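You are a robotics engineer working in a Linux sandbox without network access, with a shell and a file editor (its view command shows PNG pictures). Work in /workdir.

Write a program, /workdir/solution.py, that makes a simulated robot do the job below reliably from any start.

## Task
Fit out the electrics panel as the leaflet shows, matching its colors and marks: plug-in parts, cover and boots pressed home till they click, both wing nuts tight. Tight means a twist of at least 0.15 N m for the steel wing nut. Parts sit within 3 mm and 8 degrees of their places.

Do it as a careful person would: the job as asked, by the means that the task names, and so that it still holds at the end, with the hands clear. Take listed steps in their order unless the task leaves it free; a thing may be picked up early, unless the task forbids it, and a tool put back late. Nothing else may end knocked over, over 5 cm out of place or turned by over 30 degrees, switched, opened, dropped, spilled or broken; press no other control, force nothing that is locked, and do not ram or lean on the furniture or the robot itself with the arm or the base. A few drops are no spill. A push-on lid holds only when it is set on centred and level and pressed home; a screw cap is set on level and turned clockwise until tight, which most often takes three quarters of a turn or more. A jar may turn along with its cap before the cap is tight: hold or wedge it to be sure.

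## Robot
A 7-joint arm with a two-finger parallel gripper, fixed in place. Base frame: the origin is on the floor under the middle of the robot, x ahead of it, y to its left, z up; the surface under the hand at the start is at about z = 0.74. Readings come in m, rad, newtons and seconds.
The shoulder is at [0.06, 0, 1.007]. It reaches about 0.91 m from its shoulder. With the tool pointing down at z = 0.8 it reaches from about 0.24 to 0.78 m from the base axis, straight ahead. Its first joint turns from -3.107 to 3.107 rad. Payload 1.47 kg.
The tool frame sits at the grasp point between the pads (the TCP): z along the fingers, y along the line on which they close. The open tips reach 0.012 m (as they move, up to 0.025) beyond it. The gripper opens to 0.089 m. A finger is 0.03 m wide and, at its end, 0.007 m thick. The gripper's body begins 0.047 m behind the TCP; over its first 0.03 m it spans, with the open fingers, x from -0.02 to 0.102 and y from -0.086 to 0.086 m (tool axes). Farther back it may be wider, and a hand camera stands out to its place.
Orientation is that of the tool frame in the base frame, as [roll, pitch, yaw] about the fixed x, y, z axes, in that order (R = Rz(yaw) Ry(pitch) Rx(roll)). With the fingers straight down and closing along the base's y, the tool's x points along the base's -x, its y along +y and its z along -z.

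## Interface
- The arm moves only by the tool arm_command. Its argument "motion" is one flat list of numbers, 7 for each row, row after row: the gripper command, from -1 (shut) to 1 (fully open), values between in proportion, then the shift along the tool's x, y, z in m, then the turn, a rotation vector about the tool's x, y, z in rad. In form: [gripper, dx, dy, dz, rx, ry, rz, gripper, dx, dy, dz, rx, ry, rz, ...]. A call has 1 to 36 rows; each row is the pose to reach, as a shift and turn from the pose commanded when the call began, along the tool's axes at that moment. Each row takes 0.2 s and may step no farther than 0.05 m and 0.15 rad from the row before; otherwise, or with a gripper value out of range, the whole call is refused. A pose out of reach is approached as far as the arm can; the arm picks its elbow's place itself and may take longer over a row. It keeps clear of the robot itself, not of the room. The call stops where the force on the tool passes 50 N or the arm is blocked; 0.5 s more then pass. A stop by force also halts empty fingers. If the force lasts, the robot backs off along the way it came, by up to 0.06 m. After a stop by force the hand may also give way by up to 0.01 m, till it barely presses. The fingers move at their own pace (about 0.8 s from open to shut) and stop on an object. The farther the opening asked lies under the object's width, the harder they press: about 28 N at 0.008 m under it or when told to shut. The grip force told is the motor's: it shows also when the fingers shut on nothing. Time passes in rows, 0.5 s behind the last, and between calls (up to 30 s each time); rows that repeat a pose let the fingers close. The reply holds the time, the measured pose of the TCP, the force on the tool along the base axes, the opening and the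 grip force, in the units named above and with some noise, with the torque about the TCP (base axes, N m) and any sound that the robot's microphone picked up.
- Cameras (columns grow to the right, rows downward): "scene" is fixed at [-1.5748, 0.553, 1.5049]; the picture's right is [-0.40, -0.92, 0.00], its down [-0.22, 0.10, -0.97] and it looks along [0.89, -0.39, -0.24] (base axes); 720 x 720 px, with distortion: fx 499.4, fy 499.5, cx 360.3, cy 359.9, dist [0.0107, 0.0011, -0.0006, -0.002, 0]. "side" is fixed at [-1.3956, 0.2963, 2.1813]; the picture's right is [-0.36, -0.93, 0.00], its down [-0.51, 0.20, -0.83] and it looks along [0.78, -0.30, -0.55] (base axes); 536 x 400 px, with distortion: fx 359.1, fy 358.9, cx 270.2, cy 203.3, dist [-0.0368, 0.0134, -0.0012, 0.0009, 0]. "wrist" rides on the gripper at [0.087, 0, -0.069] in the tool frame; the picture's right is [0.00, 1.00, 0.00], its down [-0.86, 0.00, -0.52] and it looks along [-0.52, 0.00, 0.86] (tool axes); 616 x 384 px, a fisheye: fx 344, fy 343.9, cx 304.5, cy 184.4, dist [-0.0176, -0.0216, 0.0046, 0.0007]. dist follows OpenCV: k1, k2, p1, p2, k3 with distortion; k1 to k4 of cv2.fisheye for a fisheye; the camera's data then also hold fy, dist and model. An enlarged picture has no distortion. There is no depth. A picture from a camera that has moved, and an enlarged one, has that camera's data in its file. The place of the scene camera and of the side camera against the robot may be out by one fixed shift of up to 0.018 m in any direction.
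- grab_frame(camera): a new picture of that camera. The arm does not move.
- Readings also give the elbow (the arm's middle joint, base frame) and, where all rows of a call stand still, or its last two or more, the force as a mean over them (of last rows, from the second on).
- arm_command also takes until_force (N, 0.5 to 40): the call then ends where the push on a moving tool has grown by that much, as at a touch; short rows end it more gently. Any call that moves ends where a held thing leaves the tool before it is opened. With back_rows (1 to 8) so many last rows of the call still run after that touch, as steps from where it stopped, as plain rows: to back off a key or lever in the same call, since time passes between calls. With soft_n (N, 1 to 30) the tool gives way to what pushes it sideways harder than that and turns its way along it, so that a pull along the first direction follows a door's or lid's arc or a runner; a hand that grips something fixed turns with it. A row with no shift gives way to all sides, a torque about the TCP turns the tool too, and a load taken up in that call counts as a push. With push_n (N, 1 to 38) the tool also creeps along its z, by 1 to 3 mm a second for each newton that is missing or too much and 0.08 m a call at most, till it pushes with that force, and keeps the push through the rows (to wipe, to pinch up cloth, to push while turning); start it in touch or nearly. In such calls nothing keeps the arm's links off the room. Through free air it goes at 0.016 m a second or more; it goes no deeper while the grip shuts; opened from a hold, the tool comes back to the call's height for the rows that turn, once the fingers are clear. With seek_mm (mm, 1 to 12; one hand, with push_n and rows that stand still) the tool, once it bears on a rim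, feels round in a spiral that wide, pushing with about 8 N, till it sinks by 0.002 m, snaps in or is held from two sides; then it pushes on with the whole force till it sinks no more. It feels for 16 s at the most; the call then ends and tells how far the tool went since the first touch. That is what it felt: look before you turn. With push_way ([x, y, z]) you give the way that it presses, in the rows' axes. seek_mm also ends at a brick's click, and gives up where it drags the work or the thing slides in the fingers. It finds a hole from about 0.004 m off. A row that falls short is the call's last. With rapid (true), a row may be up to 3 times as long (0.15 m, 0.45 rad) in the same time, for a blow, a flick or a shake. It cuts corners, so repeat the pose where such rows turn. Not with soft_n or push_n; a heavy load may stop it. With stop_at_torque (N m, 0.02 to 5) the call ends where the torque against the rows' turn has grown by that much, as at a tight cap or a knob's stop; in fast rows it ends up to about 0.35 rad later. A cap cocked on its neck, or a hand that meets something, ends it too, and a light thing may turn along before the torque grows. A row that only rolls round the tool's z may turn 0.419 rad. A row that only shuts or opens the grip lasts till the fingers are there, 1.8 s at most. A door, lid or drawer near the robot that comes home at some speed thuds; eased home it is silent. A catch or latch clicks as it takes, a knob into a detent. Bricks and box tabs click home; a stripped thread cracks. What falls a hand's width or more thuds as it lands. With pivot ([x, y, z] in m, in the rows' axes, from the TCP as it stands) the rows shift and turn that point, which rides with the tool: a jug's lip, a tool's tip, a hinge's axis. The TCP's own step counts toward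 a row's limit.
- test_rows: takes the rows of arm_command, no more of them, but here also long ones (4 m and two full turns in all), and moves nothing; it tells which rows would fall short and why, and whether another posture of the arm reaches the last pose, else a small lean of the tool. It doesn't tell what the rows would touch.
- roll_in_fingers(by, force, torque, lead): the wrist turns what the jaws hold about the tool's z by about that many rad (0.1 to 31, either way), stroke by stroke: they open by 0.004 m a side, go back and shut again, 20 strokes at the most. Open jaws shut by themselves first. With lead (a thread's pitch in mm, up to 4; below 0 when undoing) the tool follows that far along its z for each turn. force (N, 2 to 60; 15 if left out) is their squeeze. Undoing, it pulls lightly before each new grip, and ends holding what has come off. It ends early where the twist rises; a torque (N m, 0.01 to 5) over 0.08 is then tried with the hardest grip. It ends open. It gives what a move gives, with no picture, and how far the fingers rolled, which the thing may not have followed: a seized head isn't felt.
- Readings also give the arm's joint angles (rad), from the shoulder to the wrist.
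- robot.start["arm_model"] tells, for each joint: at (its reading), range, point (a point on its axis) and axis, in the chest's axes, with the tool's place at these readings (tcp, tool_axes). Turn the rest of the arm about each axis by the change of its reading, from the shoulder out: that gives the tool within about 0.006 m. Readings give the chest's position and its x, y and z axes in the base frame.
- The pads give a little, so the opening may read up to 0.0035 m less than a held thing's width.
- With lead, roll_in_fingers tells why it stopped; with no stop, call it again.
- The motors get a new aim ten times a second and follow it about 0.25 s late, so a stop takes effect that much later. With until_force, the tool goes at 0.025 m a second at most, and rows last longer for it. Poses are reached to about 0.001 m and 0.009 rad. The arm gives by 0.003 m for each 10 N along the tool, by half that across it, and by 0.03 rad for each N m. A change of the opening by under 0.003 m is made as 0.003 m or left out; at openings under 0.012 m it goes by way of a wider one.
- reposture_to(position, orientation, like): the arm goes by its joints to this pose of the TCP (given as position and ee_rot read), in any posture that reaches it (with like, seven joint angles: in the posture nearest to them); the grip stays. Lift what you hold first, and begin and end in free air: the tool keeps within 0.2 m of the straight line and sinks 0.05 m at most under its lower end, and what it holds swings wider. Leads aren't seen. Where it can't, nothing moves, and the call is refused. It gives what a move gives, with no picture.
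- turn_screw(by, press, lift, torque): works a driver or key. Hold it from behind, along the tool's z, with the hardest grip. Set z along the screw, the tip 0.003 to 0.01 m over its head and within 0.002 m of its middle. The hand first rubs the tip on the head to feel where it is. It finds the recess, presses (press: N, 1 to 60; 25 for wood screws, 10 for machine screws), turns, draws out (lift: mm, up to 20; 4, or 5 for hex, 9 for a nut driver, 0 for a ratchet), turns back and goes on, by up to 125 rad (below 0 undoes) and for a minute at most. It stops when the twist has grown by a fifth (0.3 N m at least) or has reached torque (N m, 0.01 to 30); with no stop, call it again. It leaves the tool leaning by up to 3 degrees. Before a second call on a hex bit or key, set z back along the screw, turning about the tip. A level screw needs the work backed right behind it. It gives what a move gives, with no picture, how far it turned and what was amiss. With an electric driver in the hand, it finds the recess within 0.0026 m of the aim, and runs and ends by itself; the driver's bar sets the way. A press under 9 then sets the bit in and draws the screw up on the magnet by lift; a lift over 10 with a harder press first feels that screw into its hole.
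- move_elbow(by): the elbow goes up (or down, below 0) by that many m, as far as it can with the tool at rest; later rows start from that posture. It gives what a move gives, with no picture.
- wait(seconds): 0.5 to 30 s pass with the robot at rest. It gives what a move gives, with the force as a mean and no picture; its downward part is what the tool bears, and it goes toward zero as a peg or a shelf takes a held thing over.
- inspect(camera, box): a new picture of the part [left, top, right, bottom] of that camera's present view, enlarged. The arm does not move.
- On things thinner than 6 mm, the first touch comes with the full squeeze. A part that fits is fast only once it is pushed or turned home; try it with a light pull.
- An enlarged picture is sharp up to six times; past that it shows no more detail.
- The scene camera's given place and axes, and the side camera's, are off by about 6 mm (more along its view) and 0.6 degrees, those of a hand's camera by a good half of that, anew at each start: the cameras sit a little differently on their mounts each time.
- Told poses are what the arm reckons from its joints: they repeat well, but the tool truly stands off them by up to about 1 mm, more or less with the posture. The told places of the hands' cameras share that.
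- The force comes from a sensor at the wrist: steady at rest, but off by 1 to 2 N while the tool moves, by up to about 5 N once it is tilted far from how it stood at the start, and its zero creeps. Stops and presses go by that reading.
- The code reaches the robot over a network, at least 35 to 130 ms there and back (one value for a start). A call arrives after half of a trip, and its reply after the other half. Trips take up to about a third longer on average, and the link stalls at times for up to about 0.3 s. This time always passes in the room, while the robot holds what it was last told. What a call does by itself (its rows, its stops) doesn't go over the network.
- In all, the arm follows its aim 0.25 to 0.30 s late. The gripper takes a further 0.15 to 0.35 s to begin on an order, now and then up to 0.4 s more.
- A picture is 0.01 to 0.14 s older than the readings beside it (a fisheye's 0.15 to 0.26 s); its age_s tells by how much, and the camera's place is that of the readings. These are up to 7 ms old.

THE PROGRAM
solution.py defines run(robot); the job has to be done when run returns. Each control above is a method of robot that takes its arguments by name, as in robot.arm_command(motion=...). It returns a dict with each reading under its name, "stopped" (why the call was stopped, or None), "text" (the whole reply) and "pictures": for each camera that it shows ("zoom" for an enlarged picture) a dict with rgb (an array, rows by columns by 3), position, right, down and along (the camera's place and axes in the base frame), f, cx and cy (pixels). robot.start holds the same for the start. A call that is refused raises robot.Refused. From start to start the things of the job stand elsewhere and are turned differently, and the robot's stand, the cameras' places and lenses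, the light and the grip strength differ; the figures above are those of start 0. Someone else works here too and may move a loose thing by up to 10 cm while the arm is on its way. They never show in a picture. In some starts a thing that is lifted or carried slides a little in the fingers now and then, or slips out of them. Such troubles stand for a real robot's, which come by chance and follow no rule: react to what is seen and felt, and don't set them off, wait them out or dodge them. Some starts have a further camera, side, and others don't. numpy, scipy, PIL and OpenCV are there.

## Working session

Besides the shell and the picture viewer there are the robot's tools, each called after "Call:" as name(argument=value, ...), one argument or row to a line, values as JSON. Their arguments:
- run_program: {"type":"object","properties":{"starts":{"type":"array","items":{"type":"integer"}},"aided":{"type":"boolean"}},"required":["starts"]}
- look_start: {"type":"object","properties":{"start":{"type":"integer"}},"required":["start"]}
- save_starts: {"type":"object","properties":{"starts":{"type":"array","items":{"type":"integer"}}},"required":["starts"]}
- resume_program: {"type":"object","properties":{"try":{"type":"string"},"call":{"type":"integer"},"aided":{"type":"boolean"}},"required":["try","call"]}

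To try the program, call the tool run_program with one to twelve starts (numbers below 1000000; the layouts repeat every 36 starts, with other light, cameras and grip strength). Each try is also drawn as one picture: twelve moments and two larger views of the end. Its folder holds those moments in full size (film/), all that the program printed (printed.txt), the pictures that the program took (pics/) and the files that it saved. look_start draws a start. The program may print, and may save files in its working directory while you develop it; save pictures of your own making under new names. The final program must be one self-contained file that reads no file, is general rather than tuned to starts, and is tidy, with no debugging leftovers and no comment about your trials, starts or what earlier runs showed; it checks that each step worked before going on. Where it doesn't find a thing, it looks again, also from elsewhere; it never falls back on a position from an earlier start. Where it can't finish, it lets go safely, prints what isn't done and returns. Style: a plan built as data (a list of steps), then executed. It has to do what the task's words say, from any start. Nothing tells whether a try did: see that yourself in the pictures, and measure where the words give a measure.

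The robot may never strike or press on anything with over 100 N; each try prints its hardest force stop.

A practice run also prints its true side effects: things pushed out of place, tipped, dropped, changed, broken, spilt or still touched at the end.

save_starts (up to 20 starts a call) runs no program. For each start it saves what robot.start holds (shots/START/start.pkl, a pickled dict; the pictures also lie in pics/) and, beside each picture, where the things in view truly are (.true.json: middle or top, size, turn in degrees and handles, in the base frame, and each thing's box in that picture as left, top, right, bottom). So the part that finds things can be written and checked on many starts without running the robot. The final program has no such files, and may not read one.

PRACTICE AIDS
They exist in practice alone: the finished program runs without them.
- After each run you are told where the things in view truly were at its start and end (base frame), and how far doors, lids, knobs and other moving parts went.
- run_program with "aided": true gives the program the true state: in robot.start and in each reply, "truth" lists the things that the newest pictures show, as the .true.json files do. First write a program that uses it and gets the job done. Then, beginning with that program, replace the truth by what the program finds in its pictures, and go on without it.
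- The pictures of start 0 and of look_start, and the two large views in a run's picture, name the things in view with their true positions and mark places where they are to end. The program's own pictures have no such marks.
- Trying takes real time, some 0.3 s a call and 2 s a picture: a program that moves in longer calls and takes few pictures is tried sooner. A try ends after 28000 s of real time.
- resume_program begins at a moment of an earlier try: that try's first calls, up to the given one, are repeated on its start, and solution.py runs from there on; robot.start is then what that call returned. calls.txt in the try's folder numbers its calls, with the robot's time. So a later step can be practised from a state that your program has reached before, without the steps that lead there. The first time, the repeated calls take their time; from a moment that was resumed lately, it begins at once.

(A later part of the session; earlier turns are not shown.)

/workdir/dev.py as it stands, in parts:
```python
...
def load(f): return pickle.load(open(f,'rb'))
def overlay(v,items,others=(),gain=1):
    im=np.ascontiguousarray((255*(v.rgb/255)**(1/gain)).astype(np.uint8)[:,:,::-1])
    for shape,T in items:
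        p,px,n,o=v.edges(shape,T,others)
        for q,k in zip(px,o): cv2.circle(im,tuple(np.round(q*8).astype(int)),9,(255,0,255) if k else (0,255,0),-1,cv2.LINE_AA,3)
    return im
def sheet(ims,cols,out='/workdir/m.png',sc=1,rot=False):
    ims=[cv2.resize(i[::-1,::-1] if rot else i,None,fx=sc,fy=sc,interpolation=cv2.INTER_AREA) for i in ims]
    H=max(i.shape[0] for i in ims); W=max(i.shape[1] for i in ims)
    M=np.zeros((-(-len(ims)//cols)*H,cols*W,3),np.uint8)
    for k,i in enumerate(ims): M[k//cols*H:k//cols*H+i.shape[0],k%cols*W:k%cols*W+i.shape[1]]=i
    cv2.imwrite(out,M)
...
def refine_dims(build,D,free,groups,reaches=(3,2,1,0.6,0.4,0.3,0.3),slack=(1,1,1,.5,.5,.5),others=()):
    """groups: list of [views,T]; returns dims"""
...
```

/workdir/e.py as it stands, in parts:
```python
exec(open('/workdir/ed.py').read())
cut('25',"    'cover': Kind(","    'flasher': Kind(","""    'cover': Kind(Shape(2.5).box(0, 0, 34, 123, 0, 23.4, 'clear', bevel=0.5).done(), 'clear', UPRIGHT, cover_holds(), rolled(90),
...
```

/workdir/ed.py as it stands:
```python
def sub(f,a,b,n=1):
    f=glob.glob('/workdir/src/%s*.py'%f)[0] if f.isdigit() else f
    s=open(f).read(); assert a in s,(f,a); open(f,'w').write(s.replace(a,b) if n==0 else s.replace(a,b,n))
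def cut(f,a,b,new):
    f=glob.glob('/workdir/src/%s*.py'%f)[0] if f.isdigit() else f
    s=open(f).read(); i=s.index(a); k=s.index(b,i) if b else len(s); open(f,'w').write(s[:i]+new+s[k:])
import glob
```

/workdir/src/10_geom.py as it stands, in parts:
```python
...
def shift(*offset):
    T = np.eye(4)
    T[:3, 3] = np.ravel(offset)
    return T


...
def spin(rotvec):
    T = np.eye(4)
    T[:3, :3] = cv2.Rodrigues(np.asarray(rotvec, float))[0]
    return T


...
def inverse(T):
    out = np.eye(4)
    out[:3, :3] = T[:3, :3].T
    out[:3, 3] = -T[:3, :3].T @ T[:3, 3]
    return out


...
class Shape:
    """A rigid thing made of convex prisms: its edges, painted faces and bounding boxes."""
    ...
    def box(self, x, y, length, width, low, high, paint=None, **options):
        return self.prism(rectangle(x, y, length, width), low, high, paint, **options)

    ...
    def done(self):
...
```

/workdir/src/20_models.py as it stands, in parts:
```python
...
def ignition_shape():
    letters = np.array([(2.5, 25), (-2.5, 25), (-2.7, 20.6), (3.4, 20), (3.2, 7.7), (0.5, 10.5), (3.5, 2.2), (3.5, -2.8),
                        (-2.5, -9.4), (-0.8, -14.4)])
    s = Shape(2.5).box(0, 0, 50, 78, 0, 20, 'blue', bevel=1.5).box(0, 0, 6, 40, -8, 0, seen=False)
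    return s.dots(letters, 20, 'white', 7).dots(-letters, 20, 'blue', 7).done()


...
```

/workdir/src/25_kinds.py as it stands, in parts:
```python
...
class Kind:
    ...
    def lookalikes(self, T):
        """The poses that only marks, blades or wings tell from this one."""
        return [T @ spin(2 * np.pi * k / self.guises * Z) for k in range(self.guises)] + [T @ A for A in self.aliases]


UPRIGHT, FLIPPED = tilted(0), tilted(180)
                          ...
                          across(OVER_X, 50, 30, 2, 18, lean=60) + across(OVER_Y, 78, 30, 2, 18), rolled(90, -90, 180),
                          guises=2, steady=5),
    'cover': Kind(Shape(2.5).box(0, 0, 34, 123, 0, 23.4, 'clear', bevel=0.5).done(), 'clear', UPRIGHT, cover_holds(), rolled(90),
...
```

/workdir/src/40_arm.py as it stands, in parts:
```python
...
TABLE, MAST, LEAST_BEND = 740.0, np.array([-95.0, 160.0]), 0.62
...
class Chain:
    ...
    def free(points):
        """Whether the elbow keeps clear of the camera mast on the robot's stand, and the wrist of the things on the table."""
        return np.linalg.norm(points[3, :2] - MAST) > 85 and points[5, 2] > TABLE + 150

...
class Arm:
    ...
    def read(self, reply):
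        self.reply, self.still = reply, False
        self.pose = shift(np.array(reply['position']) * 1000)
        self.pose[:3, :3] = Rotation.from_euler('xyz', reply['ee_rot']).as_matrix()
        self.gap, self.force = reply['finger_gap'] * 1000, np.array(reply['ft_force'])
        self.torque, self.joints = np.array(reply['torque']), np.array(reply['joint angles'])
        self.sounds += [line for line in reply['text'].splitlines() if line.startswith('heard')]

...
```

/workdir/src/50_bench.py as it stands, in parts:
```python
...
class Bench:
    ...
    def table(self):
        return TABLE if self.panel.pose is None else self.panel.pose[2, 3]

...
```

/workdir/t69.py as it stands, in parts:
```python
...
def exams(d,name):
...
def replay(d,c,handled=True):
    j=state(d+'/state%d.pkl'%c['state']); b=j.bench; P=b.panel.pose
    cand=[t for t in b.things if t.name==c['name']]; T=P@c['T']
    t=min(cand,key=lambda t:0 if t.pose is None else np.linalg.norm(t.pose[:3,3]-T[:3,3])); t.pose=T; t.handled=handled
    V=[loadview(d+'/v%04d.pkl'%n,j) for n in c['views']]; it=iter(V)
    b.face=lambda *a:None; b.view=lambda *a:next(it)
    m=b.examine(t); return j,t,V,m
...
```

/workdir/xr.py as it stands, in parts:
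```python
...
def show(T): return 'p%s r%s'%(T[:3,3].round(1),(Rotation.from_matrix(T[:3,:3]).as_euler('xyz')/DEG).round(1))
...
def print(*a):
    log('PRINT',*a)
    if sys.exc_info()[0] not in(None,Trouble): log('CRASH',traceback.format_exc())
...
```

```bash
cd /workdir; cat dev.py | head -70; cat t69.py; grep -n -B12 'examine(ignition unit) -> 0.74' runs/053_start178/log.txt | grep '#' | tail -4 | cut -c1-80; ls runs/053_start178/v01[0-5]*.jpg
```

```text
import glob,pickle,sys,time
for _f in sorted(glob.glob('/workdir/src/[0-9]*.py')): exec(compile(open(_f).read(),_f,'exec'))
np.set_printoptions(precision=2,suppress=True,linewidth=160)
def load(f): return pickle.load(open(f,'rb'))
def overlay(v,items,others=(),gain=1):
    im=np.ascontiguousarray((255*(v.rgb/255)**(1/gain)).astype(np.uint8)[:,:,::-1])
    for shape,T in items:
        p,px,n,o=v.edges(shape,T,others)
        for q,k in zip(px,o): cv2.circle(im,tuple(np.round(q*8).astype(int)),9,(255,0,255) if k else (0,255,0),-1,cv2.LINE_AA,3)
    return im
def sheet(ims,cols,out='/workdir/m.png',sc=1,rot=False):
    ims=[cv2.resize(i[::-1,::-1] if rot else i,None,fx=sc,fy=sc,interpolation=cv2.INTER_AREA) for i in ims]
    H=max(i.shape[0] for i in ims); W=max(i.shape[1] for i in ims)
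    M=np.zeros((-(-len(ims)//cols)*H,cols*W,3),np.uint8)
    for k,i in enumerate(ims): M[k//cols*H:k//cols*H+i.shape[0],k%cols*W:k%cols*W+i.shape[1]]=i
    cv2.imwrite(out,M)
def show(T): return 'p=%s r=%s'%(T[:3,3].round(2),(Rotation.from_matrix(T[:3,:3]).as_euler('xyz')/DEG).round(2))
def refine_dims(build,D,free,groups,reaches=(3,2,1,0.6,0.4,0.3,0.3),slack=(1,1,1,.5,.5,.5),others=()):
    """groups: list of [views,T]; returns dims"""
    D=dict(D); nd=len(free); ng=len(groups)
    drift=np.zeros(nd+6*ng)
    prior=np.diag(np.r_[[1/2.**2]*nd,np.tile(1/(np.array(slack)*[1,1,1,DEG,DEG,DEG])**2,ng)])
    for reach in reaches:
        S=build(**D); Sp=[build(**{**D,k:D[k]+1e-4}) for k in free]; B=[]
        for g,(views,T) in enumerate(groups):
            mid=carry(T,S.middle)
            for v in views:
                p,r,o,w=match_edges(v,S,T,reach,others)
                if not len(p): continue
                J=np.zeros((len(p),nd+6*ng))
                for k,s in enumerate(Sp):
                    q=v.edges(s,T,others)[0]
                    if len(q)==len(p): J[:,k]=((q-p)*r).sum(1)/1e-4
                J[:,nd+6*g:nd+6*g+6]=np.hstack([r,np.cross(p-mid,r)]); B.append((J,o,w))
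        J,o,w=joined(B); st=robust_step(J,o,w,reach,prior,drift); drift+=st
        for k,n in enumerate(free): D[n]+=st[k]
        for g in range(ng):
            s=st[nd+6*g:nd+6*g+6]; T=groups[g][1]; mid=carry(T,S.middle); groups[g][1]=shift(mid+s[:3])@spin(s[3:])@shift(-mid)@T
    print({k:round(float(D[k]),2) for k in free},'rms %.3f'%np.sqrt(np.average(np.minimum((o-J@st)**2,.09),weights=w)))
    return D
NAMES={'battery pad':'pad','small battery':'battery','hold-down bar':'bar','steel wing nut':'wing nut','red terminal boot':'red boot','black terminal boot':'black boot','fuse cover':'cover','pad rest':'rest','unit rest':'cradle','fuse strip':'rack'}
ALL=['pad','rack','battery','bar','ignition unit','rest','cover','flasher','cradle']+['relay']*3+['red boot','black boot']+[c+' fuse' for c in('green','red','yellow','beige','blue','white')]+['wing nut']*2
def survey(run):
    D=load(run+'/survey.pkl'); st=int(run.split('start')[1])%36
    a=Arm(type('R',(),dict(start=load(f'/workdir/shots/{st}/start.pkl')))); b=Bench(a); b.panel.pose=D['panel']; a.mount=D['mount']
    V=[View(P,D['mount'],[(hand_shape(round(P['gap'])),P['tool'])]) for P in D['log']]
    b.tint=np.median([v.tint for v in V[7:17]],0); b.tints=[v.tint for v in V]
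    for v in V: v.tint=b.tint
    from tr import truth
    tr={}
    for t in D['truth']+truth(st): tr[(NAMES.get(t['name'],t['name']),tuple(t['centre']))]=t
    return D,b,V,tr
def state(f):
    S=load(f); S['start']['pictures']['wrist']['rgb']=np.zeros((384,616,3),np.uint8)
    j=Job(type('R',(),dict(start=S['start'],Refused=KeyError))); a,b=j.arm,j.bench; a.mount,a.opening,b.tint=S['mount'],S['opening'],S['tint']
    b.things=[]
    for n,T,fx in S['things']:
        t=Thing(n,T); t.fixed=fx; b.things.append(t)
    for t,f in zip(b.things,S.get('handled',())): t.handled=f
    b.panel=b.things[0]; k,j.hands.seating,j.hands.width=S['hands']; j.hands.load=None if k is None else b.things[k]
    return j
def loadview(f,j):
    P=load(f); v=View(P,j.arm.mount,[(hand_shape(round(P['gap'])),P['tool'])],j.bench.tint); v.fits=P['fits']; v.tool=P['tool']; return v
# replay examine() calls of a run with the current code:  t69.py RUN NAME [from-marker]
exec(open('dev.py').read())
import re,os
def exams(d,name):
    L=open(d+'/log.txt').read().split('\n'); last=0; st=None
    vs=[int(os.path.basename(f)[1:5]) for f in sorted(glob.glob(d+'/v*.pkl'))]
    sts=sorted(int(os.path.basename(f)[5:-4]) for f in glob.glob(d+'/state*.pkl'))
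    for l in L:
        m=re.match(r'   #(\d+) ',l)
        if m: last=int(m[1])
        if l.startswith('examine(') and name in l.split(')')[0]:
            nums=re.findall(r'-?\d+\.?\d*',l.split('->')[1])
            T=shift(np.array(nums[1:4],float)); T[:3,:3]=Rotation.from_euler('xyz',np.array(nums[4:7],float)*DEG).as_matrix()
            yield dict(name=l[8:l.index(')')],merit=float(nums[0]),T=T,views=[n for n in vs if n<=last+2][-2:],state=([s for s in sts if s<=last] or sts[:1])[-1],line=l)
def replay(d,c,handled=True):
    j=state(d+'/state%d.pkl'%c['state']); b=j.bench; P=b.panel.pose
    cand=[t for t in b.things if t.name==c['name']]; T=P@c['T']
    t=min(cand,key=lambda t:0 if t.pose is None else np.linalg.norm(t.pose[:3,3]-T[:3,3])); t.pose=T; t.handled=handled
    V=[loadview(d+'/v%04d.pkl'%n,j) for n in c['views']]; it=iter(V)
    b.face=lambda *a:None; b.view=lambda *a:next(it)
    m=b.examine(t); return j,t,V,m
if __name__=='__main__':
    d='runs/'+sys.argv[1]
    for c in exams(d,sys.argv[2]):
        j,t,V,m=replay(d,c,len(sys.argv)>3)
        print(c['views'],'%.2f > %.2f'%(c['merit'],m),show(inverse(j.bench.panel.pose)@t.pose),'buried %.2f'%j.bench.buried(t,t.pose),j.bench.clashes(t,t.pose),flush=True)
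94-   #108 t168 rep  p[-21.6 -63.3 365.1] F[-0.2 -0.8  0.5] M[ 0.12 -0.01  0.01]
95-   #111 t173 rep  p[-13.7  -8.  365.1] F[ 0.  -0.7  0.6] M[ 0.09 -0.01 -0.01]
97-   #114 t206 rep  p[-137.2 -112.5  182. ] F[ 0.1 -0.6  0.5] M[ 0.09 -0.01 -0.
98-   #117 t209 rep  p[-166.5  -59.3  182.6] F[ 0.1 -0.6  0.8] M[0.12 0.04 0.01]
runs/053_start178/v0104.jpg
runs/053_start178/v0107.jpg
runs/053_start178/v0110.jpg
runs/053_start178/v0113.jpg
runs/053_start178/v0116.jpg
runs/053_start178/v0119.jpg
runs/053_start178/v0123.jpg
runs/053_start178/v0132.jpg
runs/053_start178/v0133.jpg
```

```bash
cd /workdir; cat src/30_vision.py src/35_search.py
```

```text
# ---------------------------------------------------------------- pictures

# Colours as shares of the table's, the spread of their hue and of their lightness, and how far shade deepens
# and glare bleaches them.
PAINTS = {
    'slate': ((0.42, 0.48, 0.62), 0.035, 0.4, None), 'black': ((0.28, 0.29, 0.34), 0.035, 0.5, None),
    'white': ((1.15, 1.21, 1.38), 0.016, 0.3, None), 'metal': ((1.0, 1.06, 1.25), 0.018, 0.6, None),
    'clear': ((0.78, 0.81, 0.87), 0.011, 0.3, None), 'table': ((1.0, 1.0, 1.0), 0.008, 0.4, None),
    'rust': ((0.87, 0.37, 0.27), 0.035, 0.4, None), 'wood': ((0.82, 0.65, 0.47), 0.016, 0.5, None),
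    'blue': ((0.33, 0.58, 1.17), 0.035, 0.6, (-0.2, 0.25)), 'red': ((1.05, 0.32, 0.34), 0.03, 0.6, (-0.2, 0.45)),
    'orange': ((1.14, 0.62, 0.19), 0.035, 0.5, (0, 0.2)), 'yellow': ((1.2, 1.1, 0.42), 0.022, 0.5, (-0.3, 0.25)),
    'beige': ((1.11, 0.96, 0.73), 0.012, 0.35, (-0.05, 0.2)), 'green': ((0.37, 0.92, 0.56), 0.04, 0.6, (-0.45, 0.3)),
}


def tone(rgb):
    total = rgb.sum(-1, keepdims=True) + 0.06
    return np.concatenate([(rgb[..., ::2] + 0.02) / total, np.log(total)], -1)


def table_tint(rgb):
    """The colour of the table, taken as the commonest of the warm, light ones in a picture."""
    pixels = rgb[::4, ::4].reshape(-1, 3).astype(np.float32)
    warmth = pixels[:, 1] - pixels[:, 2] + 0.2 * pixels.sum(1)
    return np.median(pixels[warmth >= np.percentile(warmth, 70)], axis=0)


def camera_pose(picture):
    T = shift(np.asarray(picture['position']) * 1000)
    T[:3, :3] = Rotation.from_matrix(np.column_stack([picture[axis] for axis in ('right', 'down', 'along')])).as_matrix()
    return T


class View:
    """An undistorted picture with the pose of the camera that took it."""

    def __init__(self, picture, mount=np.eye(4), cover=(), tint=None):
        self.rgb = np.asarray(picture['rgb'], np.uint8)
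        self.tint = tint if tint is not None else table_tint(self.rgb)
        self.told = camera_pose(picture)
        self.focal, self.centre = picture['f'], np.array([picture['cx'], picture['cy']])
        self.cover = list(cover)
        self.layers = {}
        self.lines = np.full((*self.rgb.shape[:2], 2), 100, np.uint8)
        self.remount(mount)

    def remount(self, mount):
        self.pose = self.told @ mount
        self.eye = self.pose[:3, 3]

    def project(self, points):
        local = (points - self.eye) @ self.pose[:3, :3]
        return local[..., :2] / np.maximum(local[..., 2:], 1.0) * self.focal + self.centre

    def rays(self, pixels):
        flat = (np.asarray(pixels, float) - self.centre) / self.focal
        return np.concatenate([flat, np.ones_like(flat[..., :1])], -1) @ self.pose[:3, :3].T

    def ground(self, pixels, height):
        rays = self.rays(pixels)
        return self.eye + rays * ((height - self.eye[2]) / np.minimum(rays[..., 2:], -1e-3))

    def scale(self, point):
        """Pixels to the millimetre at a point."""
        return self.focal / max((point - self.eye) @ self.pose[:3, 2], 1.0)

    def holds(self, pixels, border=2):
        size = np.array(self.rgb.shape[1::-1])
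        return ((pixels > border) & (pixels < size - 1 - border)).all(-1)

    def slopes(self, pixels, blur):
        """Colour gradients at some pixels; the root evens them out between dark and bright things."""
        blur = 2 ** (round(2 * np.log2(np.clip(blur, 1, 12))) / 2)
        stride = round(blur / 1.25)
        if blur not in self.layers:
            soft = cv2.GaussianBlur(16 * np.sqrt(self.rgb + np.float32(8)), (0, 0), blur)
            self.layers[blur] = [np.rint(cv2.Sobel(soft, cv2.CV_32F, *d)[::stride, ::stride] * 16 * blur).astype(np.int16)
                                 for d in ((1, 0), (0, 1))]
        return [sample(layer, pixels / stride) / np.float32(128) for layer in self.layers[blur]]

    def likeness(self, paint):
        """How near each pixel comes to a paint, from 0 to 250."""
        if paint not in self.layers:
            colour, hue, light, gloss = PAINTS[paint]
            pure = tone(np.array(colour))
            glare = (tone(np.array(PAINTS['white'][0])) - pure) * (1, 1, 0)
            root = np.linalg.cholesky(np.linalg.inv(np.diag([hue, hue, light]) ** 2 + np.outer(glare, glare) * 0.2 ** 2)).T / 2
            off, glare = cv2.transform(self.tones(), np.column_stack([root, -root @ pure])), np.float32(root @ glare)
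            if gloss:
                off -= np.clip(off @ glare / (glare @ glare), *gloss)[..., None] * glare
            self.layers[paint] = np.rint(250 / (1 + cv2.transform(off * off, np.ones((1, 3)))) ** 2).astype(np.uint8)
        return self.layers[paint]

    def tones(self):
        if 'tone' not in self.layers:
            self.layers['tone'] = tone(cv2.GaussianBlur(self.rgb / np.float32(self.tint), (0, 0), 1.0)).astype(np.float16)
        return self.layers['tone'].astype(np.float32)

    def contrast(self, pixels, normals, blur):
        """Strength of the edges that cross the normals at these pixels."""
        dx, dy = self.slopes(pixels, blur)
        nx, ny = normals[..., :1].astype(np.float32), normals[..., 1:].astype(np.float32)
        across, along = (np.sqrt(np.einsum('...i,...i', v, v)) for v in (dx * nx + dy * ny, dy * nx - dx * ny))
        return np.maximum(across - 1.5 * along, 0)

    def busyness(self, scale):
        """How near each pixel is to edges that no known thing accounts for, from 0 to 250."""
        if 'busy' not in self.layers:
            pixels = np.dstack(np.meshgrid(*(np.arange(0, size, 2) for size in self.rgb.shape[1::-1])))
            strength = sum((slope ** 2).sum(-1) for slope in self.slopes(pixels, 0.5 * scale))
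            fresh = strength / (strength + 30) * (self.lines[::2, ::2] == 100).all(-1)
            near = np.clip(cv2.GaussianBlur(np.float32(fresh), (0, 0), 1.5 * scale) / 0.3, 0, 1)
            self.layers['busy'] = cv2.resize(np.uint8(250 * near ** 2), self.rgb.shape[1::-1])
        return self.layers['busy']

    def discount(self, shape, T, others=()):
        """Notes where a known thing's edges run, so that they don't speak for another."""
        points, pixels, normals, _ = self.edges(shape, T, others)
        for point, pixel, (x, y) in zip(points, pixels, normals):
            scale = self.scale(point)
            ends = np.rint(pixel + np.outer((1, -1), (y, -x)) * scale * shape.step / 2).astype(int).tolist()
            cv2.line(self.lines, *ends, (200 * x * x, 100 + 200 * x * y), int(min(2 * scale, 4 + scale)) + 1)

    def novelty(self, pixels, normals):
        x, y = normals.T
        alike = np.einsum('...i,...i', sample(self.lines, pixels) / 100 - 1, np.column_stack([x * x - y * y, 2 * x * y]))
        return 1 - 0.75 * np.clip(alike, 0, 1) ** 4

    def edges(self, shape, T, others=()):
        points, along, outer = shape.outline(T, self.eye, [*self.cover, *others])
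        pixels = self.project(points)
        tangent = unit(self.project(points + 0.1 * along) - pixels)
        keep = self.holds(pixels, 4)
        return points[keep], pixels[keep], (tangent[:, ::-1] * (1, -1))[keep], outer[keep]


def sample(image, pixels):
    flat = np.asarray(pixels, np.float32).reshape(-1, 2)
    count = len(flat)
    flat = np.resize(flat, (count // 1024 + 1, 1024, 2))
    values = cv2.remap(image, flat, None, cv2.INTER_LINEAR, borderMode=cv2.BORDER_REPLICATE)
    return values.reshape(-1, *image.shape[2:])[:count].reshape(pixels.shape[:-1] + image.shape[2:])


def match_edges(view, shape, T, reach, others=()):
    """Pairs the model's edges with the picture's: points, lever rows (mm to mm), offsets and weights."""
    points, pixels, normals, outer = view.edges(shape, T, others)
    if not len(points):
        return np.zeros((0, 3)), np.zeros((0, 3)), np.zeros(0), np.zeros(0)
    scale = view.scale(points.mean(0))
    width = max(reach * scale, 2.0)
    steps = np.linspace(-width, width, 21)
    line = pixels[:, None] + normals[:, None] * steps[:, None]
    strength = view.contrast(line, normals[:, None], width / 6)
    peak = (strength[:, 1:-1] >= strength[:, :-2]) & (strength[:, 1:-1] > strength[:, 2:])
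    merit = peak * np.sqrt(strength[:, 1:-1]) * np.exp(-1.2 * (steps[1:-1] / width) ** 2)
    rows, best = np.arange(len(points)), merit.argmax(1) + 1
    before, at, after = (strength[rows, best + k] for k in (-1, 0, 1))
    offset = steps[best] + 0.5 * (after - before) / np.maximum(2 * at - before - after, 1e-6) * width / 10
    weight = (merit.max(1) > 0) * at ** 2 / (at ** 2 + 25) * np.where(outer, 1.0, 0.6)
    local = (points - view.eye) @ view.pose[:3, :3]
    rows = np.column_stack([normals, -(normals * local[:, :2]).sum(1) / local[:, 2]])
    rows = rows * view.focal / local[:, 2:] / scale @ view.pose[:3, :3].T
    return points, rows, np.clip(offset, -width, width) / scale, weight


def robust_step(rows, offsets, weights, reach, prior, drift):
    """Least squares that drops outliers; the prior pulls the unknowns toward -drift."""
    step = np.zeros(rows.shape[1])
    for limit in (1.2, 0.8, 0.6, 0.5):
        trust = weights * np.maximum(1 - ((offsets - rows @ step) / (limit * reach)) ** 2, 0) ** 2
        trust /= (0.3 + 0.5 * reach) ** 2
        step = np.linalg.solve(rows.T @ (rows * trust[:, None]) + prior,
                               rows.T @ (trust * offsets) - prior @ drift)
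    return step


def fit(shape, T, views, slack, reaches=(3, 2, 1, 0.6, 0.4), others=(), axes=np.eye(3)):
    """Moves a pose until its edges lie on those in the views.

    The slack tells how far it may shift (mm) along and turn (degrees) about the given axes.
    """
    prior = np.diag(1 / (np.array(slack) * [1, 1, 1, DEG, DEG, DEG]) ** 2)
    drift = np.zeros(6)
    for reach in reaches:
        middle = carry(T, shape.middle)
        points, rows, offsets, weights = joined([match_edges(v, shape, T, reach, others) for v in views])
        rows = np.hstack([rows @ axes, cross(points - middle, rows) @ axes])
        step = robust_step(rows, offsets, weights, reach, prior, drift)
        drift += step
        T = shift(middle + axes @ step[:3]) @ spin(axes @ step[3:]) @ shift(-middle) @ T
    return T


def fit_mount(sightings, mount, T, reaches):
    """Finds how the camera sits on its mount together with the pose of the panel.

    A sighting is a view, a shape, its pose (None for the panel's) and, if known, where the view itself shows it.
    """
    prior = np.diag(1 / np.array([50, 50, 50, 0.002, 0.002, 1, 8, 8, 8, 0.02, 0.02, 0.02]) ** 2)
    for reach in reaches:
        blocks = []
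        for view, shape, held, shown in sightings:
            view.remount(mount)
            pose = T if held is None else held
            near = pose if shown is None else view.pose @ shown
            points, rows, offsets, weights = match_edges(view, shape, near, reach if shown is None else 1.0)
            offsets = offsets + (rows * (points - carry(pose @ inverse(near), points))).sum(1)
            axes = view.pose[:3, :3]
            panel = np.hstack([rows, cross(points - T[:3, 3], rows)]) * (held is None)
            camera = -np.hstack([rows @ axes, cross(points - view.eye, rows) @ axes])
            blocks.append((np.hstack([panel, camera]), offsets, weights))
        drift = np.r_[0, 0, 0, cross(Z, T[:3, 2])[:2], 0, mount[:3, 3], rotvec(mount)]
        step = robust_step(*joined(blocks), reach, prior, drift)
        T = shift(T[:3, 3] + step[:3]) @ spin(step[3:6]) @ shift(-T[:3, 3]) @ T
        mount = mount @ shift(step[6:9]) @ spin(step[9:])
    for view, *_ in sightings:
        view.remount(mount)
    return mount, T


def agreement(kind, T, view, blur, others=(), offsets=np.zeros((1, 2)), most=400):
    """How well a view shows a thing's edges and its paints at each pixel offset, and how much of it is in view."""
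    points, pixels, normals, outer = (a[::1 + len(a) // most] for a in view.edges(kind.shape, T, others))
    spots, weights, paints = kind.shape.faces(T, view.eye, [*view.cover, *others])
    spots = view.project(spots)
    weights = weights * view.holds(spots)
    if len(points) < 5 or not weights.any():
        return np.zeros((2, len(offsets))), 0.0
    pixels = pixels + offsets[:, None]
    strength = view.contrast(pixels, normals, blur * view.scale(points.mean(0))) ** 2
    support = strength / (strength + kind.edge ** 2) * view.novelty(pixels, normals)
    shares = np.where(outer, 1.0, 0.4)[:, None] * (normals @ np.linalg.eigh(normals.T @ normals)[1]) ** 2
    edges = np.sqrt((support @ shares.sum(1) / shares.sum()) * (support @ shares / (shares.sum(0) + 1e-9)).min(1))
    colours = sum(sample(view.likeness(paint), spots[paints == paint] + offsets[:, None]) @ weights[paints == paint]
                  for paint in set(paints))
    return np.array([edges, colours / 250 / weights.sum()]), weights.sum()


def rating(kind, T, views, others=(), play=0.8):
    """How well the views agree with a thing at this pose, from 0 to 1; each view may be off by some play."""
    total, weight = np.zeros(2), 1e-6
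    for view in views:
        steps = np.linspace(-play, play, 5) * view.scale(T[:3, 3])
        shares, seen = agreement(kind, T, view, 0.3, others, np.array(list(itertools.product(steps, steps))), 200)
        total, weight = total + seen * shares[:, shares[0].argmax()], weight + seen
    return total[0] / weight * np.sqrt(total[1] / weight)


def exposure(shape, T, views, others):
    """Falls from 1 toward 0 where most of a thing would be hidden, or outside the picture, in all views."""
    shares = [0.0]
    for view in views:
        points, weights, _ = shape.faces(T, view.eye, others)
        shares.append(weights @ view.holds(view.project(points)) / shape.faces(T, view.eye)[1].sum())
    return min(1.0, 1.6 * max(shares))


def ranked(rated):
    return sorted(rated, key=lambda item: -item[0])


def slide(kind, T, view, moves, blur, others=(), most=70):
    """A pose shifted by that one of the moves at which a view agrees with it best, and how well it does."""
    middle = carry(T, kind.shape.middle)
    edges, colours = agreement(kind, T, view, blur, others, view.project(middle + moves) - view.project(middle), most)[0]
    merits = edges * np.sqrt(colours)
    return merits.max(), shift(moves[merits.argmax()]) @ T


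def lattice(reach, grain, T=np.eye(4)):
    """Shifts in the plane of a frame's x and y."""
    steps = np.arange(-(reach // grain), reach // grain + 1) * grain
    return np.array([(x, y, 0) for x in steps for y in steps]) @ T[:3, :3].T


def sweep(kind, view, ground, reach, others=()):
    """The likeliest rough poses of a thing on a patch of ground, with their odds: a few usual ones and one of each odd sort."""
    grain = kind.shape.radius / 11
    moves, found = lattice(reach, grain, ground), collections.defaultdict(list)
    for index, rest in enumerate(kind.rests):
        turns = kind.turns if abs(rest[2, 2]) > 0.99 else 1
        for yaw in np.arange(0, 360 / turns, 12 if turns < 12 else 360):
            T = ground @ spin(yaw * DEG * Z) @ rest
            found[index if index >= kind.usual else 0].append(slide(kind, T, view, moves, 0.7 * grain, others))
    return [(0.8 if odd else 1.0, T) for odd, poses in found.items() for _, T in ranked(poses)[:1 if odd else 3]]


def tumble(kind, first, second, point, reach, others):
    """The likeliest poses of a thing near a point, however it may lean; the second view tells how far off it is."""
    grain, found = kind.shape.radius / 9, []
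    attitudes = [spin(2.4 * k * Z) @ spin(np.arccos(1 - k / 70) * Y) @ spin(roll * DEG * Z)
                 for k in range(71 if kind.reversible else 141)
                 for roll in np.arange(0, 360 / max(kind.turns, kind.guises), 18)]
    moves = lattice(reach, grain, first.pose)
    outlines = [slide(kind, shift(point) @ R @ shift(-kind.shape.middle), first, moves, 0.7 * grain) for R in attitudes]
    for merit, T in ranked(outlines)[:40]:
        depths = np.outer(np.arange(-30, 30, grain), unit(carry(T, kind.shape.middle) - first.eye))
        other, T = slide(kind, T, second, depths, 0.7 * grain)
        found.append((merit * other, T))
    reaches = np.geomspace(2 * grain, 0.6, 6)
    return [fit(kind.shape, T, [first, second], (6, 6, 6, 10, 10, 10), reaches, others) for _, T in ranked(found)[:6]]


def mouth_first(T, views):
    """Of the cover's two poses that look alike, the one that is palest where the sight passes through its mouth."""
    points = carry(T, list(itertools.product(np.linspace(-15, 15, 9), np.linspace(-59, 59, 25), np.linspace(1.5, 22, 7))))
    other = T @ shift(23.4 * Z) @ FLIPPED[0]
    walls = [1.0 * COVER_MOUTH.hides(other, 2 * points - v.eye, v.eye) - COVER_MOUTH.hides(T, 2 * points - v.eye, v.eye)
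             for v in views]
    blueness = [sample(v.tones(), v.project(points)) @ (-1, 1, 0) for v in views]
    return T if np.corrcoef(np.ravel(walls), np.ravel(blueness))[0, 1] > -0.1 * T[2, 2] else other


def align(kind, T, view, reach, others=()):
    """Shifts a pose on the level to where a view agrees with it best."""
    return slide(kind, T, view, lattice(reach, reach / 12.5), reach / 16, others, 200)[1]


def settle(kind, T, views, others=(), loose=1.0):
    """Fits a rough pose of a lying thing to the views."""
    grain = kind.shape.radius / 11
    reaches = np.geomspace(2 * grain, max(0.5, 1.2 / max(view.scale(T[:3, 3]) for view in views)), 5)
    tilt = loose if len(kind.rests) > 1 else 0.1
    return fit(kind.shape, T, views, (10, 10, 0.3 * loose, tilt, tilt, 15), reaches, others)


def blobs(kind, view, height, count, others=()):
    """Places where a view has most of a kind's chief paint outside other things, with how much."""
    scale = view.scale(view.ground(np.array(view.rgb.shape[1::-1]) / 2, height))
    size = 0.7 * scale * np.sqrt(np.ptp(carry(kind.rests[0], kind.shape.hull)[:, :2], axis=0).prod())
    paint = view.likeness(kind.paint).copy()
    if kind.shape.radius < 20:
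        paint = cv2.multiply(paint, view.busyness(scale), scale=1 / 250)
    for shape, T in others:
        corners = np.clip(view.project(carry(T, shape.hull)), -9000, 9000)
        cv2.fillConvexPoly(paint, cv2.convexHull(corners.astype(np.int32)), 0)
    shrink = min(1.0, 12 / size)
    paint, bare = (cv2.resize(image / np.float32(250), None, fx=shrink, fy=shrink, interpolation=cv2.INTER_AREA)
                   for image in (paint, view.likeness('table')))
    size *= shrink
    merit = cv2.GaussianBlur(paint, (0, 0), 0.35 * size) - 0.7 * cv2.GaussianBlur(paint, (0, 0), size)
    rows, columns = np.nonzero((merit == ndimage.maximum_filter(merit, int(1.5 * size))) & (merit > 0.04))
    best = np.argsort(-merit[rows, columns])[:count]
    rows, columns = rows[best], columns[best]
    points = view.ground((np.column_stack([columns, rows]) + 0.5) / shrink - 0.5, height)
    return list(zip(merit[rows, columns], points, cv2.GaussianBlur(bare, (0, 0), 1.3 * size)[rows, columns]))


def find_leaflet(panel, views):
    """The leaflet's pose: where its foot parts white paper from bare table, behind the panel."""
    grid = np.array(list(itertools.product(range(260, 380, 6), range(-180, 181, 8))))
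    along = np.linspace(-205, 205, 11)
    paper = [(-93, y, 6) for y in along] + [(-96 + h / 2, y, h) for y in (-205, 205) for h in range(15, 90, 15)]
    table = [(-102, y, 0) for y in along] + [(x, y, 0) for y in (-220, 220) for x in range(-96, -66, 6)]
    best = (0.0, None)
    for yaw in np.arange(-15, 16, 2) * DEG:
        total = seen = 0
        for view, (paint, spots) in itertools.product(views, (('metal', paper), ('table', table))):
            pixels = view.project(carry(panel, carry(spin(yaw * Z), spots) + np.c_[grid, 0 * grid[:, 0]][:, None]))
            inside = view.holds(pixels)
            total, seen = total + (sample(view.likeness(paint), pixels) * inside).sum(1, float), seen + inside.sum(1)
        merit = total / (seen + 5)
        if merit.max() > best[0]:
            best = merit.max(), panel @ shift(*grid[merit.argmax()], 0) @ spin(yaw * Z)
    return best[1]
```

```bash
cd /workdir; python3 -c "
from dev import *
ims=[np.ascontiguousarray(load(f)['rgb'][:,:,::-1]) for f in ('runs/053_start178/v0116.pkl','runs/053_start178/v0119.pkl','runs/053_start178/v0083.pkl' if __import__('os').path.exists('runs/053_start178/v0083.pkl') else 'runs/053_start178/v0116.pkl')]
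print([i.shape for i in ims]); sheet(ims,3,sc=0.6,rot=True)"; ls runs/053_start178/v00[7-9]*.pkl
```

```text
[(616, 616, 3), (616, 616, 3), (616, 616, 3)]
runs/053_start178/v0070.pkl
runs/053_start178/v0077.pkl
runs/053_start178/v0080.pkl
runs/053_start178/v0083.pkl
runs/053_start178/v0086.pkl
runs/053_start178/v0090.pkl
```

View /workdir/m.png

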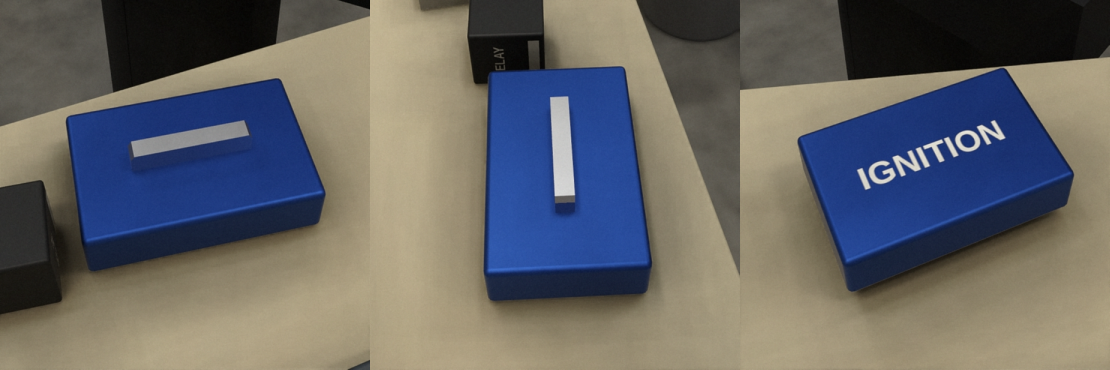

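```bash
cd /workdir; cp -r src src_bak11; python3 - <<'E'
exec(open('/workdir/ed.py').read())
sub('20',"box(0, 0, 6, 40, -8, 0, seen=False)","box(0, 0, 6, 40, -8, 0, 'metal')")
sub('25',"guises=2, steady=5),","guises=2, steady=5, aliases=[shift(20 * Z) @ FLIPPED[0]]),")
sub('25',"return [T @ spin(2 * np.pi * k / self.guises * Z) for k in range(self.guises)] + [T @ A for A in self.aliases]",
"return [T @ A @ spin(2 * np.pi * k / self.guises * Z) for A in (np.eye(4), *self.aliases) for k in range(self.guises)]")
sub('40','''        """Whether the elbow keeps clear of the camera mast on the robot's stand, and the wrist of the things on the table."""
        return np.linalg.norm(points[3, :2] - MAST) > 85 and points[5, 2] > TABLE + 150''',
'''        """Whether the arm keeps clear of the camera mast on the robot's stand, and the wrist of the things on the table."""
        links = points[[1, 3], :2] + np.arange(1, 9)[:, None, None] / 8 * (points[[3, 5], :2] - points[[1, 3], :2])
        return (np.linalg.norm(links - MAST, axis=-1) > (98, 85)).all() and points[5, 2] > TABLE + 150''')
E
cat > t73.py <<'E'
exec(open('t69.py').read().split("if __name__")[0])
d='runs/053_start178'
c=[c for c in exams(d,'ignition') if c['merit']==0.74][0]
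j,t,V,m=replay(d,c); print(m,show(inverse(j.bench.panel.pose)@t.pose))
def build(w,l,h,x): return Shape(1.5).box(0, 0, 50, 78, 0, 20, 'blue', bevel=1.5).box(x, 0, w, l, -h, 0, 'metal').done()
g=[[V,t.pose]]; D=refine_dims(build,dict(w=6,l=40,h=8,x=0),'wlhx',g)
sheet([overlay(v,[(build(**D),g[0][1])]) for v in V],2,sc=0.7,rot=True)
E
python3 t73.py; for s in 171 177 178 179; do python3 t69.py 053_start$s ignition h | cut -c1-130; done
```

```text
0.7409984821076347 p=[-175.68  -97.23   19.66] r=[179.92   0.06 171.74]
{'w': 6.19, 'l': 39.08, 'h': 7.65, 'x': -0.21} rms 0.150
[113, 116] 0.82 > 0.82 p=[ 243.55 -237.3     7.85] r=[ -0.05  -0.03 131.58] buried 0.00 False
[133, 136] 0.05 > 0.05 p=[ 244.39 -237.85    7.85] r=[ -0.05  -0.03 131.75] buried 0.00 False
[146, 149] 0.23 > 0.23 p=[64.97  4.32  5.77] r=[  0.02   0.05 -87.68] buried 0.00 False
[152, 155] 0.23 > 0.21 p=[63.79  6.34  3.94] r=[-0.02 -0.05 89.99] buried 0.00 False
[158, 161] 0.14 > 0.14 p=[ -1.71 -11.42  32.01] r=[ -0.05   0.   165.61] buried 0.00 False
[201, 204] 0.46 > 0.47 p=[ -17.11 -117.66   32.05] r=[  0.29 -48.55  -0.26] buried 0.00 False
[226, 229] 0.74 > 0.75 p=[-154.97  375.96   25.3 ] r=[ -58.64  -89.95 -106.31] buried 0.00 False
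[278, 281] 0.75 > 0.78 p=[ 59.74 -58.79  46.05] r=[-179.95   -0.02    0.1 ] buried 0.00 False
[327, 330] 0.56 > 0.62 p=[ 58.36 -60.74  46.04] r=[179.95   0.01 178.99] buried 0.00 False
[56, 59] 0.71 > 0.71 p=[  81.68 -348.43    9.26] r=[-0.13  0.16 56.54] buried 0.00 False
[77, 80] 0.05 > 0.05 p=[  82.04 -349.44    9.27] r=[   0.13   -0.16 -123.44] buried 0.00 False
[90, 95] 0.61 > 0.66 p=[ 133.29 -108.82   20.42] r=[-179.81   -0.07 -156.4 ] buried 0.00 True
[141, 144] 0.67 > 0.67 p=[ 58.29 -59.51  23.52] r=[  0.2    0.02 179.64] buried 0.00 False
[188, 191] 0.64 > 0.65 p=[ 54.53 -55.11  46.14] r=[179.8   -0.02  -0.14] buried 0.00 False
[83, 86] 0.79 > 0.79 p=[-166.94   -4.77    7.78] r=[  -0.05    0.09 -163.08] buried 0.00 False
[104, 107] 0.06 > 0.06 p=[-168.96   -9.47    7.77] r=[ 0.05 -0.09 14.62] buried 0.00 False
[116, 119] 0.74 > 0.74 p=[-175.68  -97.23   19.66] r=[179.92   0.06 171.74] buried 0.00 False
[164, 167] 0.55 > 0.60 p=[ 57.2  -60.13  46.08] r=[-179.93   -0.07    0.87] buried 0.00 False
[211, 214] 0.48 > 0.55 p=[ 57.9  -60.83  46.08] r=[-179.93   -0.07   -0.01] buried 0.00 False
[56, 59] 0.76 > 0.75 p=[ -48.05 -198.46    7.93] r=[-0.01 -0.03 47.93] buried 0.00 False
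[67, 70] 0.21 > 0.73 p=[ -50.72 -249.86    8.54] r=[-0.34 14.92 50.76] buried 0.00 False
[79, 82] 0.64 > 0.64 p=[ -50.77 -249.84    8.57] r=[ 0.38 15.73 50.9 ] buried 0.00 False
[99, 102] 0.05 > 0.05 p=[ -47.43 -248.27    7.92] r=[-0.01 -0.03 50.51] buried 0.00 False
[111, 114] 0.69 > 0.71 p=[  31.18 -146.02   31.06] r=[21.37 89.97 28.76] buried 0.00 False
[137, 140] 0.64 > 0.64 p=[-143.34  399.82   -1.11] r=[  -0.01    0.02 -179.85] buried 0.00 False
[183, 186] 0.68 > 0.68 p=[ 58.57 -59.02  46.02] r=[-179.99   -0.02    0.21] buried 0.00 False
```

```bash
cd /workdir; sed -n '/^class Shape/,$p' src/10_geom.py
```

```text
class Shape:
    """A rigid thing made of convex prisms: its edges, painted faces and bounding boxes."""

    def __init__(self, step):
        self.step = step
        self.edges, self.spots, self.solids, self.cases, self.corners = [], [], [], [], []

    def _line(self, at, a, b, side, face, radius=0.0, kind=0, inset=0.8):
        length = np.linalg.norm(b - a)
        if length < 1.2:
            return
        inset = min(inset + radius * (kind == 0), length / 2)
        count = max(1, round((length - 2 * inset) / self.step))
        along = (b - a) / length
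        for s in inset + (np.arange(count) + 0.5) / count * (length - 2 * inset):
            axes = [at[:3, :3] @ v for v in (along, side, face)]
            self.edges.append([*carry(at, a + along * s), *np.ravel(axes), radius, kind])

    def _paint(self, at, corners, normal, paint):
        if paint is None:
            return
        middle = corners.mean(0)
        area = np.linalg.norm(cross(corners, np.roll(corners, -1, 0)).sum(0)) / 2
        points = [middle] + [middle + 0.62 * (c - middle) for c in corners[::1 + len(corners) // 7]]
        for point in points:
            self.spots.append((carry(at, point), at[:3, :3] @ normal, area ** 0.7 / len(points), paint))

    def prism(self, outline, low, high, paint=None, bevel=0.0, foot=None, at=np.eye(4), radius=0.0, seen=True):
        outline = np.column_stack([outline, np.zeros(len(outline))])
        following = np.roll(outline, -1, 0)
        sides, foot = unit(cross(following - outline, Z)), bevel if foot is None else foot
        for a, b, side, before in zip(outline, following, sides, np.roll(sides, 1, 0)):
            if not seen:
                break
            for z, face, rounding in ((high - bevel, Z, bevel), (low + foot, -Z, foot)):
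                lift = z * Z - rounding * side
                self._line(at, a + lift, b + lift, side, face, rounding, inset=0.0 if radius else 0.8)
            if not radius:
                corner = a - bevel * (side + before) / (1 + side @ before)
                self._line(at, corner + low * Z, corner + high * Z, side, before, bevel)
            wall = np.array([a + low * Z, b + low * Z, b + high * Z, a + high * Z])
            self._paint(at, wall, side, paint)
        if radius and seen:
            for kind in (1, -1):
                middle = outline.mean(0)
                self._line(at, middle + (low + foot) * Z, middle + (high - bevel) * Z, Z, Z, radius, kind)
        self._paint(at, outline + high * Z, Z, paint)
        self._paint(at, outline + low * Z, -Z, paint)
        normals = np.vstack([sides, Z, -Z]) @ at[:3, :3].T
        offsets = np.r_[(sides * outline).sum(1), high, -low] + normals @ at[:3, 3]
        self.solids.append(np.column_stack([normals, offsets - 0.45 * bevel - 0.05]))
        points = np.vstack([outline + low * Z, outline + high * Z])
        self.corners.append(carry(at, points))
        least, most = points.min(0), points.max(0)
        self.cases.append((carry(at, (least + most) / 2), at[:3, :3], (most - least) / 2))
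        return self

    def box(self, x, y, length, width, low, high, paint=None, **options):
        return self.prism(rectangle(x, y, length, width), low, high, paint, **options)

    def cylinder(self, x, y, radius, low, high, paint=None, **options):
        count = 24 if radius > 6 else 12
        outline = ring(radius * (1 + 3 / count ** 2), count) + (x, y)
        return self.prism(outline, low, high, paint, radius=radius, **options)

    def cap(self, height):
        """Gives the last prism a chamfered top, which takes room but shows no edges of its own."""
        centre, axes, halves = self.cases.pop()
        self.cases.append((centre + height / 2 * Z, axes, halves + height / 2 * Z))
        return self

    def mark(self, outline, z, paint=None, at=np.eye(4)):
        outline = np.column_stack([outline, np.full(len(outline), z)])
        for a, b in zip(outline, np.roll(outline, -1, 0)):
            self._line(at, a, b, Z, Z, inset=0.3)
        low, high = np.sort(carry(at, [outline.min(0) - 0.5, outline.max(0) + 0.5]), axis=0)
        self.spots = [spot for spot in self.spots if (spot[0] < low).any() or (spot[0] > high).any()]
        self._paint(at, outline + 0.1 * Z, Z, paint)
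        return self

    def patch(self, outline, z, paint, at=np.eye(4)):
        self._paint(at, np.column_stack([outline, np.full(len(outline), z)]), Z, paint)
        return self

    def dots(self, points, z, paint, weight):
        self.spots += [(np.array([x, y, z]), Z, weight, paint) for x, y in points]
        return self

    def done(self):
        self.planes = np.vstack(self.solids)
        self.first_plane = np.cumsum([0] + [len(s) for s in self.solids[:-1]])
        self.edges = np.array(self.edges).reshape(-1, 14)
        self.hull = np.vstack(self.corners)
        self.middle = (self.hull.min(0) + self.hull.max(0)) / 2
        self.radius = np.linalg.norm(self.hull - self.middle, axis=1).max()
        self.cases = tuple(np.array(column) for column in zip(*self.cases))
        self.spots = tuple(np.array(column) for column in zip(*self.spots))
        return self

    def contains(self, T, points):
        outside = carry(inverse(T), points) @ self.planes[:, :3].T - self.planes[:, 3]
        return (np.maximum.reduceat(outside, self.first_plane, axis=1) < 0).any(1)

    def hides(self, T, points, eye):
        """Which points this shape, at pose T, hides from the eye."""
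        back = inverse(T)
        normals, offsets = self.planes[:, :3], self.planes[:, 3]
        start = carry(back, points) @ normals.T - offsets
        end = normals @ carry(back, eye) - offsets
        with np.errstate(divide='ignore', invalid='ignore'):
            crossing = start / (start - end)
        enter = np.where(start > 0, np.where(end < 0, crossing, 2.0), 0.0)
        leave = np.where((start <= 0) & (end > 0), crossing, 1.0)
        enter = np.maximum.reduceat(enter, self.first_plane, axis=1)
        return (enter < np.minimum.reduceat(leave, self.first_plane, axis=1)).any(1)

    def unhidden(self, T, points, eye, others):
        free = ~self.hides(T, points, eye)
        centres = np.array([pose[:3, :3] @ shape.middle + pose[:3, 3] for shape, pose in others]).reshape(-1, 3)
        gaps = np.linalg.norm(cross(centres - eye, unit(carry(T, self.middle) - eye)), axis=1) - self.radius
        for gap, (shape, pose) in zip(gaps, others):
            if gap < shape.radius:
                free &= ~shape.hides(pose, points, eye)
        return free

    def faces(self, T, eye, others=()):
        """Painted points that the eye sees, with their weights and paints."""
        point, normal, weight, paint = self.spots
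        facing = (normal * unit(carry(inverse(T), eye) - point)).sum(1)
        keep = np.flatnonzero(facing > 0.2)
        keep = keep[self.unhidden(T, carry(T, point + 0.2 * normal)[keep], eye, others)]
        return carry(T, point[keep]), (weight * facing)[keep], paint[keep]

    def outline(self, T, eye, others=()):
        """Points and directions of the edges that the eye sees, and which of them are silhouette."""
        edges = self.edges
        point, along, side, face = (edges[:, i:i + 3] for i in (0, 3, 6, 9))
        radius, kind = edges[:, 12:13], edges[:, 13]
        sight = unit(carry(inverse(T), eye) - point)
        front, top = (side * sight).sum(1) > 0.06, (face * sight).sum(1) > 0.06
        outward = unit(cross(along, sight))
        outward *= np.where(kind != 0, kind, np.sign((outward * (side + face)).sum(1)))[:, None]
        crease = front & top & (kind == 0)
        outward[crease] = unit(side + face)[crease]
        keep = front | top | (kind != 0)
        point = (point + radius * outward)[keep]
        probe = carry(T, point + 0.15 * outward[keep] + 0.3 * sight[keep])
        free = self.unhidden(T, probe, eye, others)
        return carry(T, point[free]), along[keep][free] @ T[:3, :3].T, ~crease[keep][free]
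```

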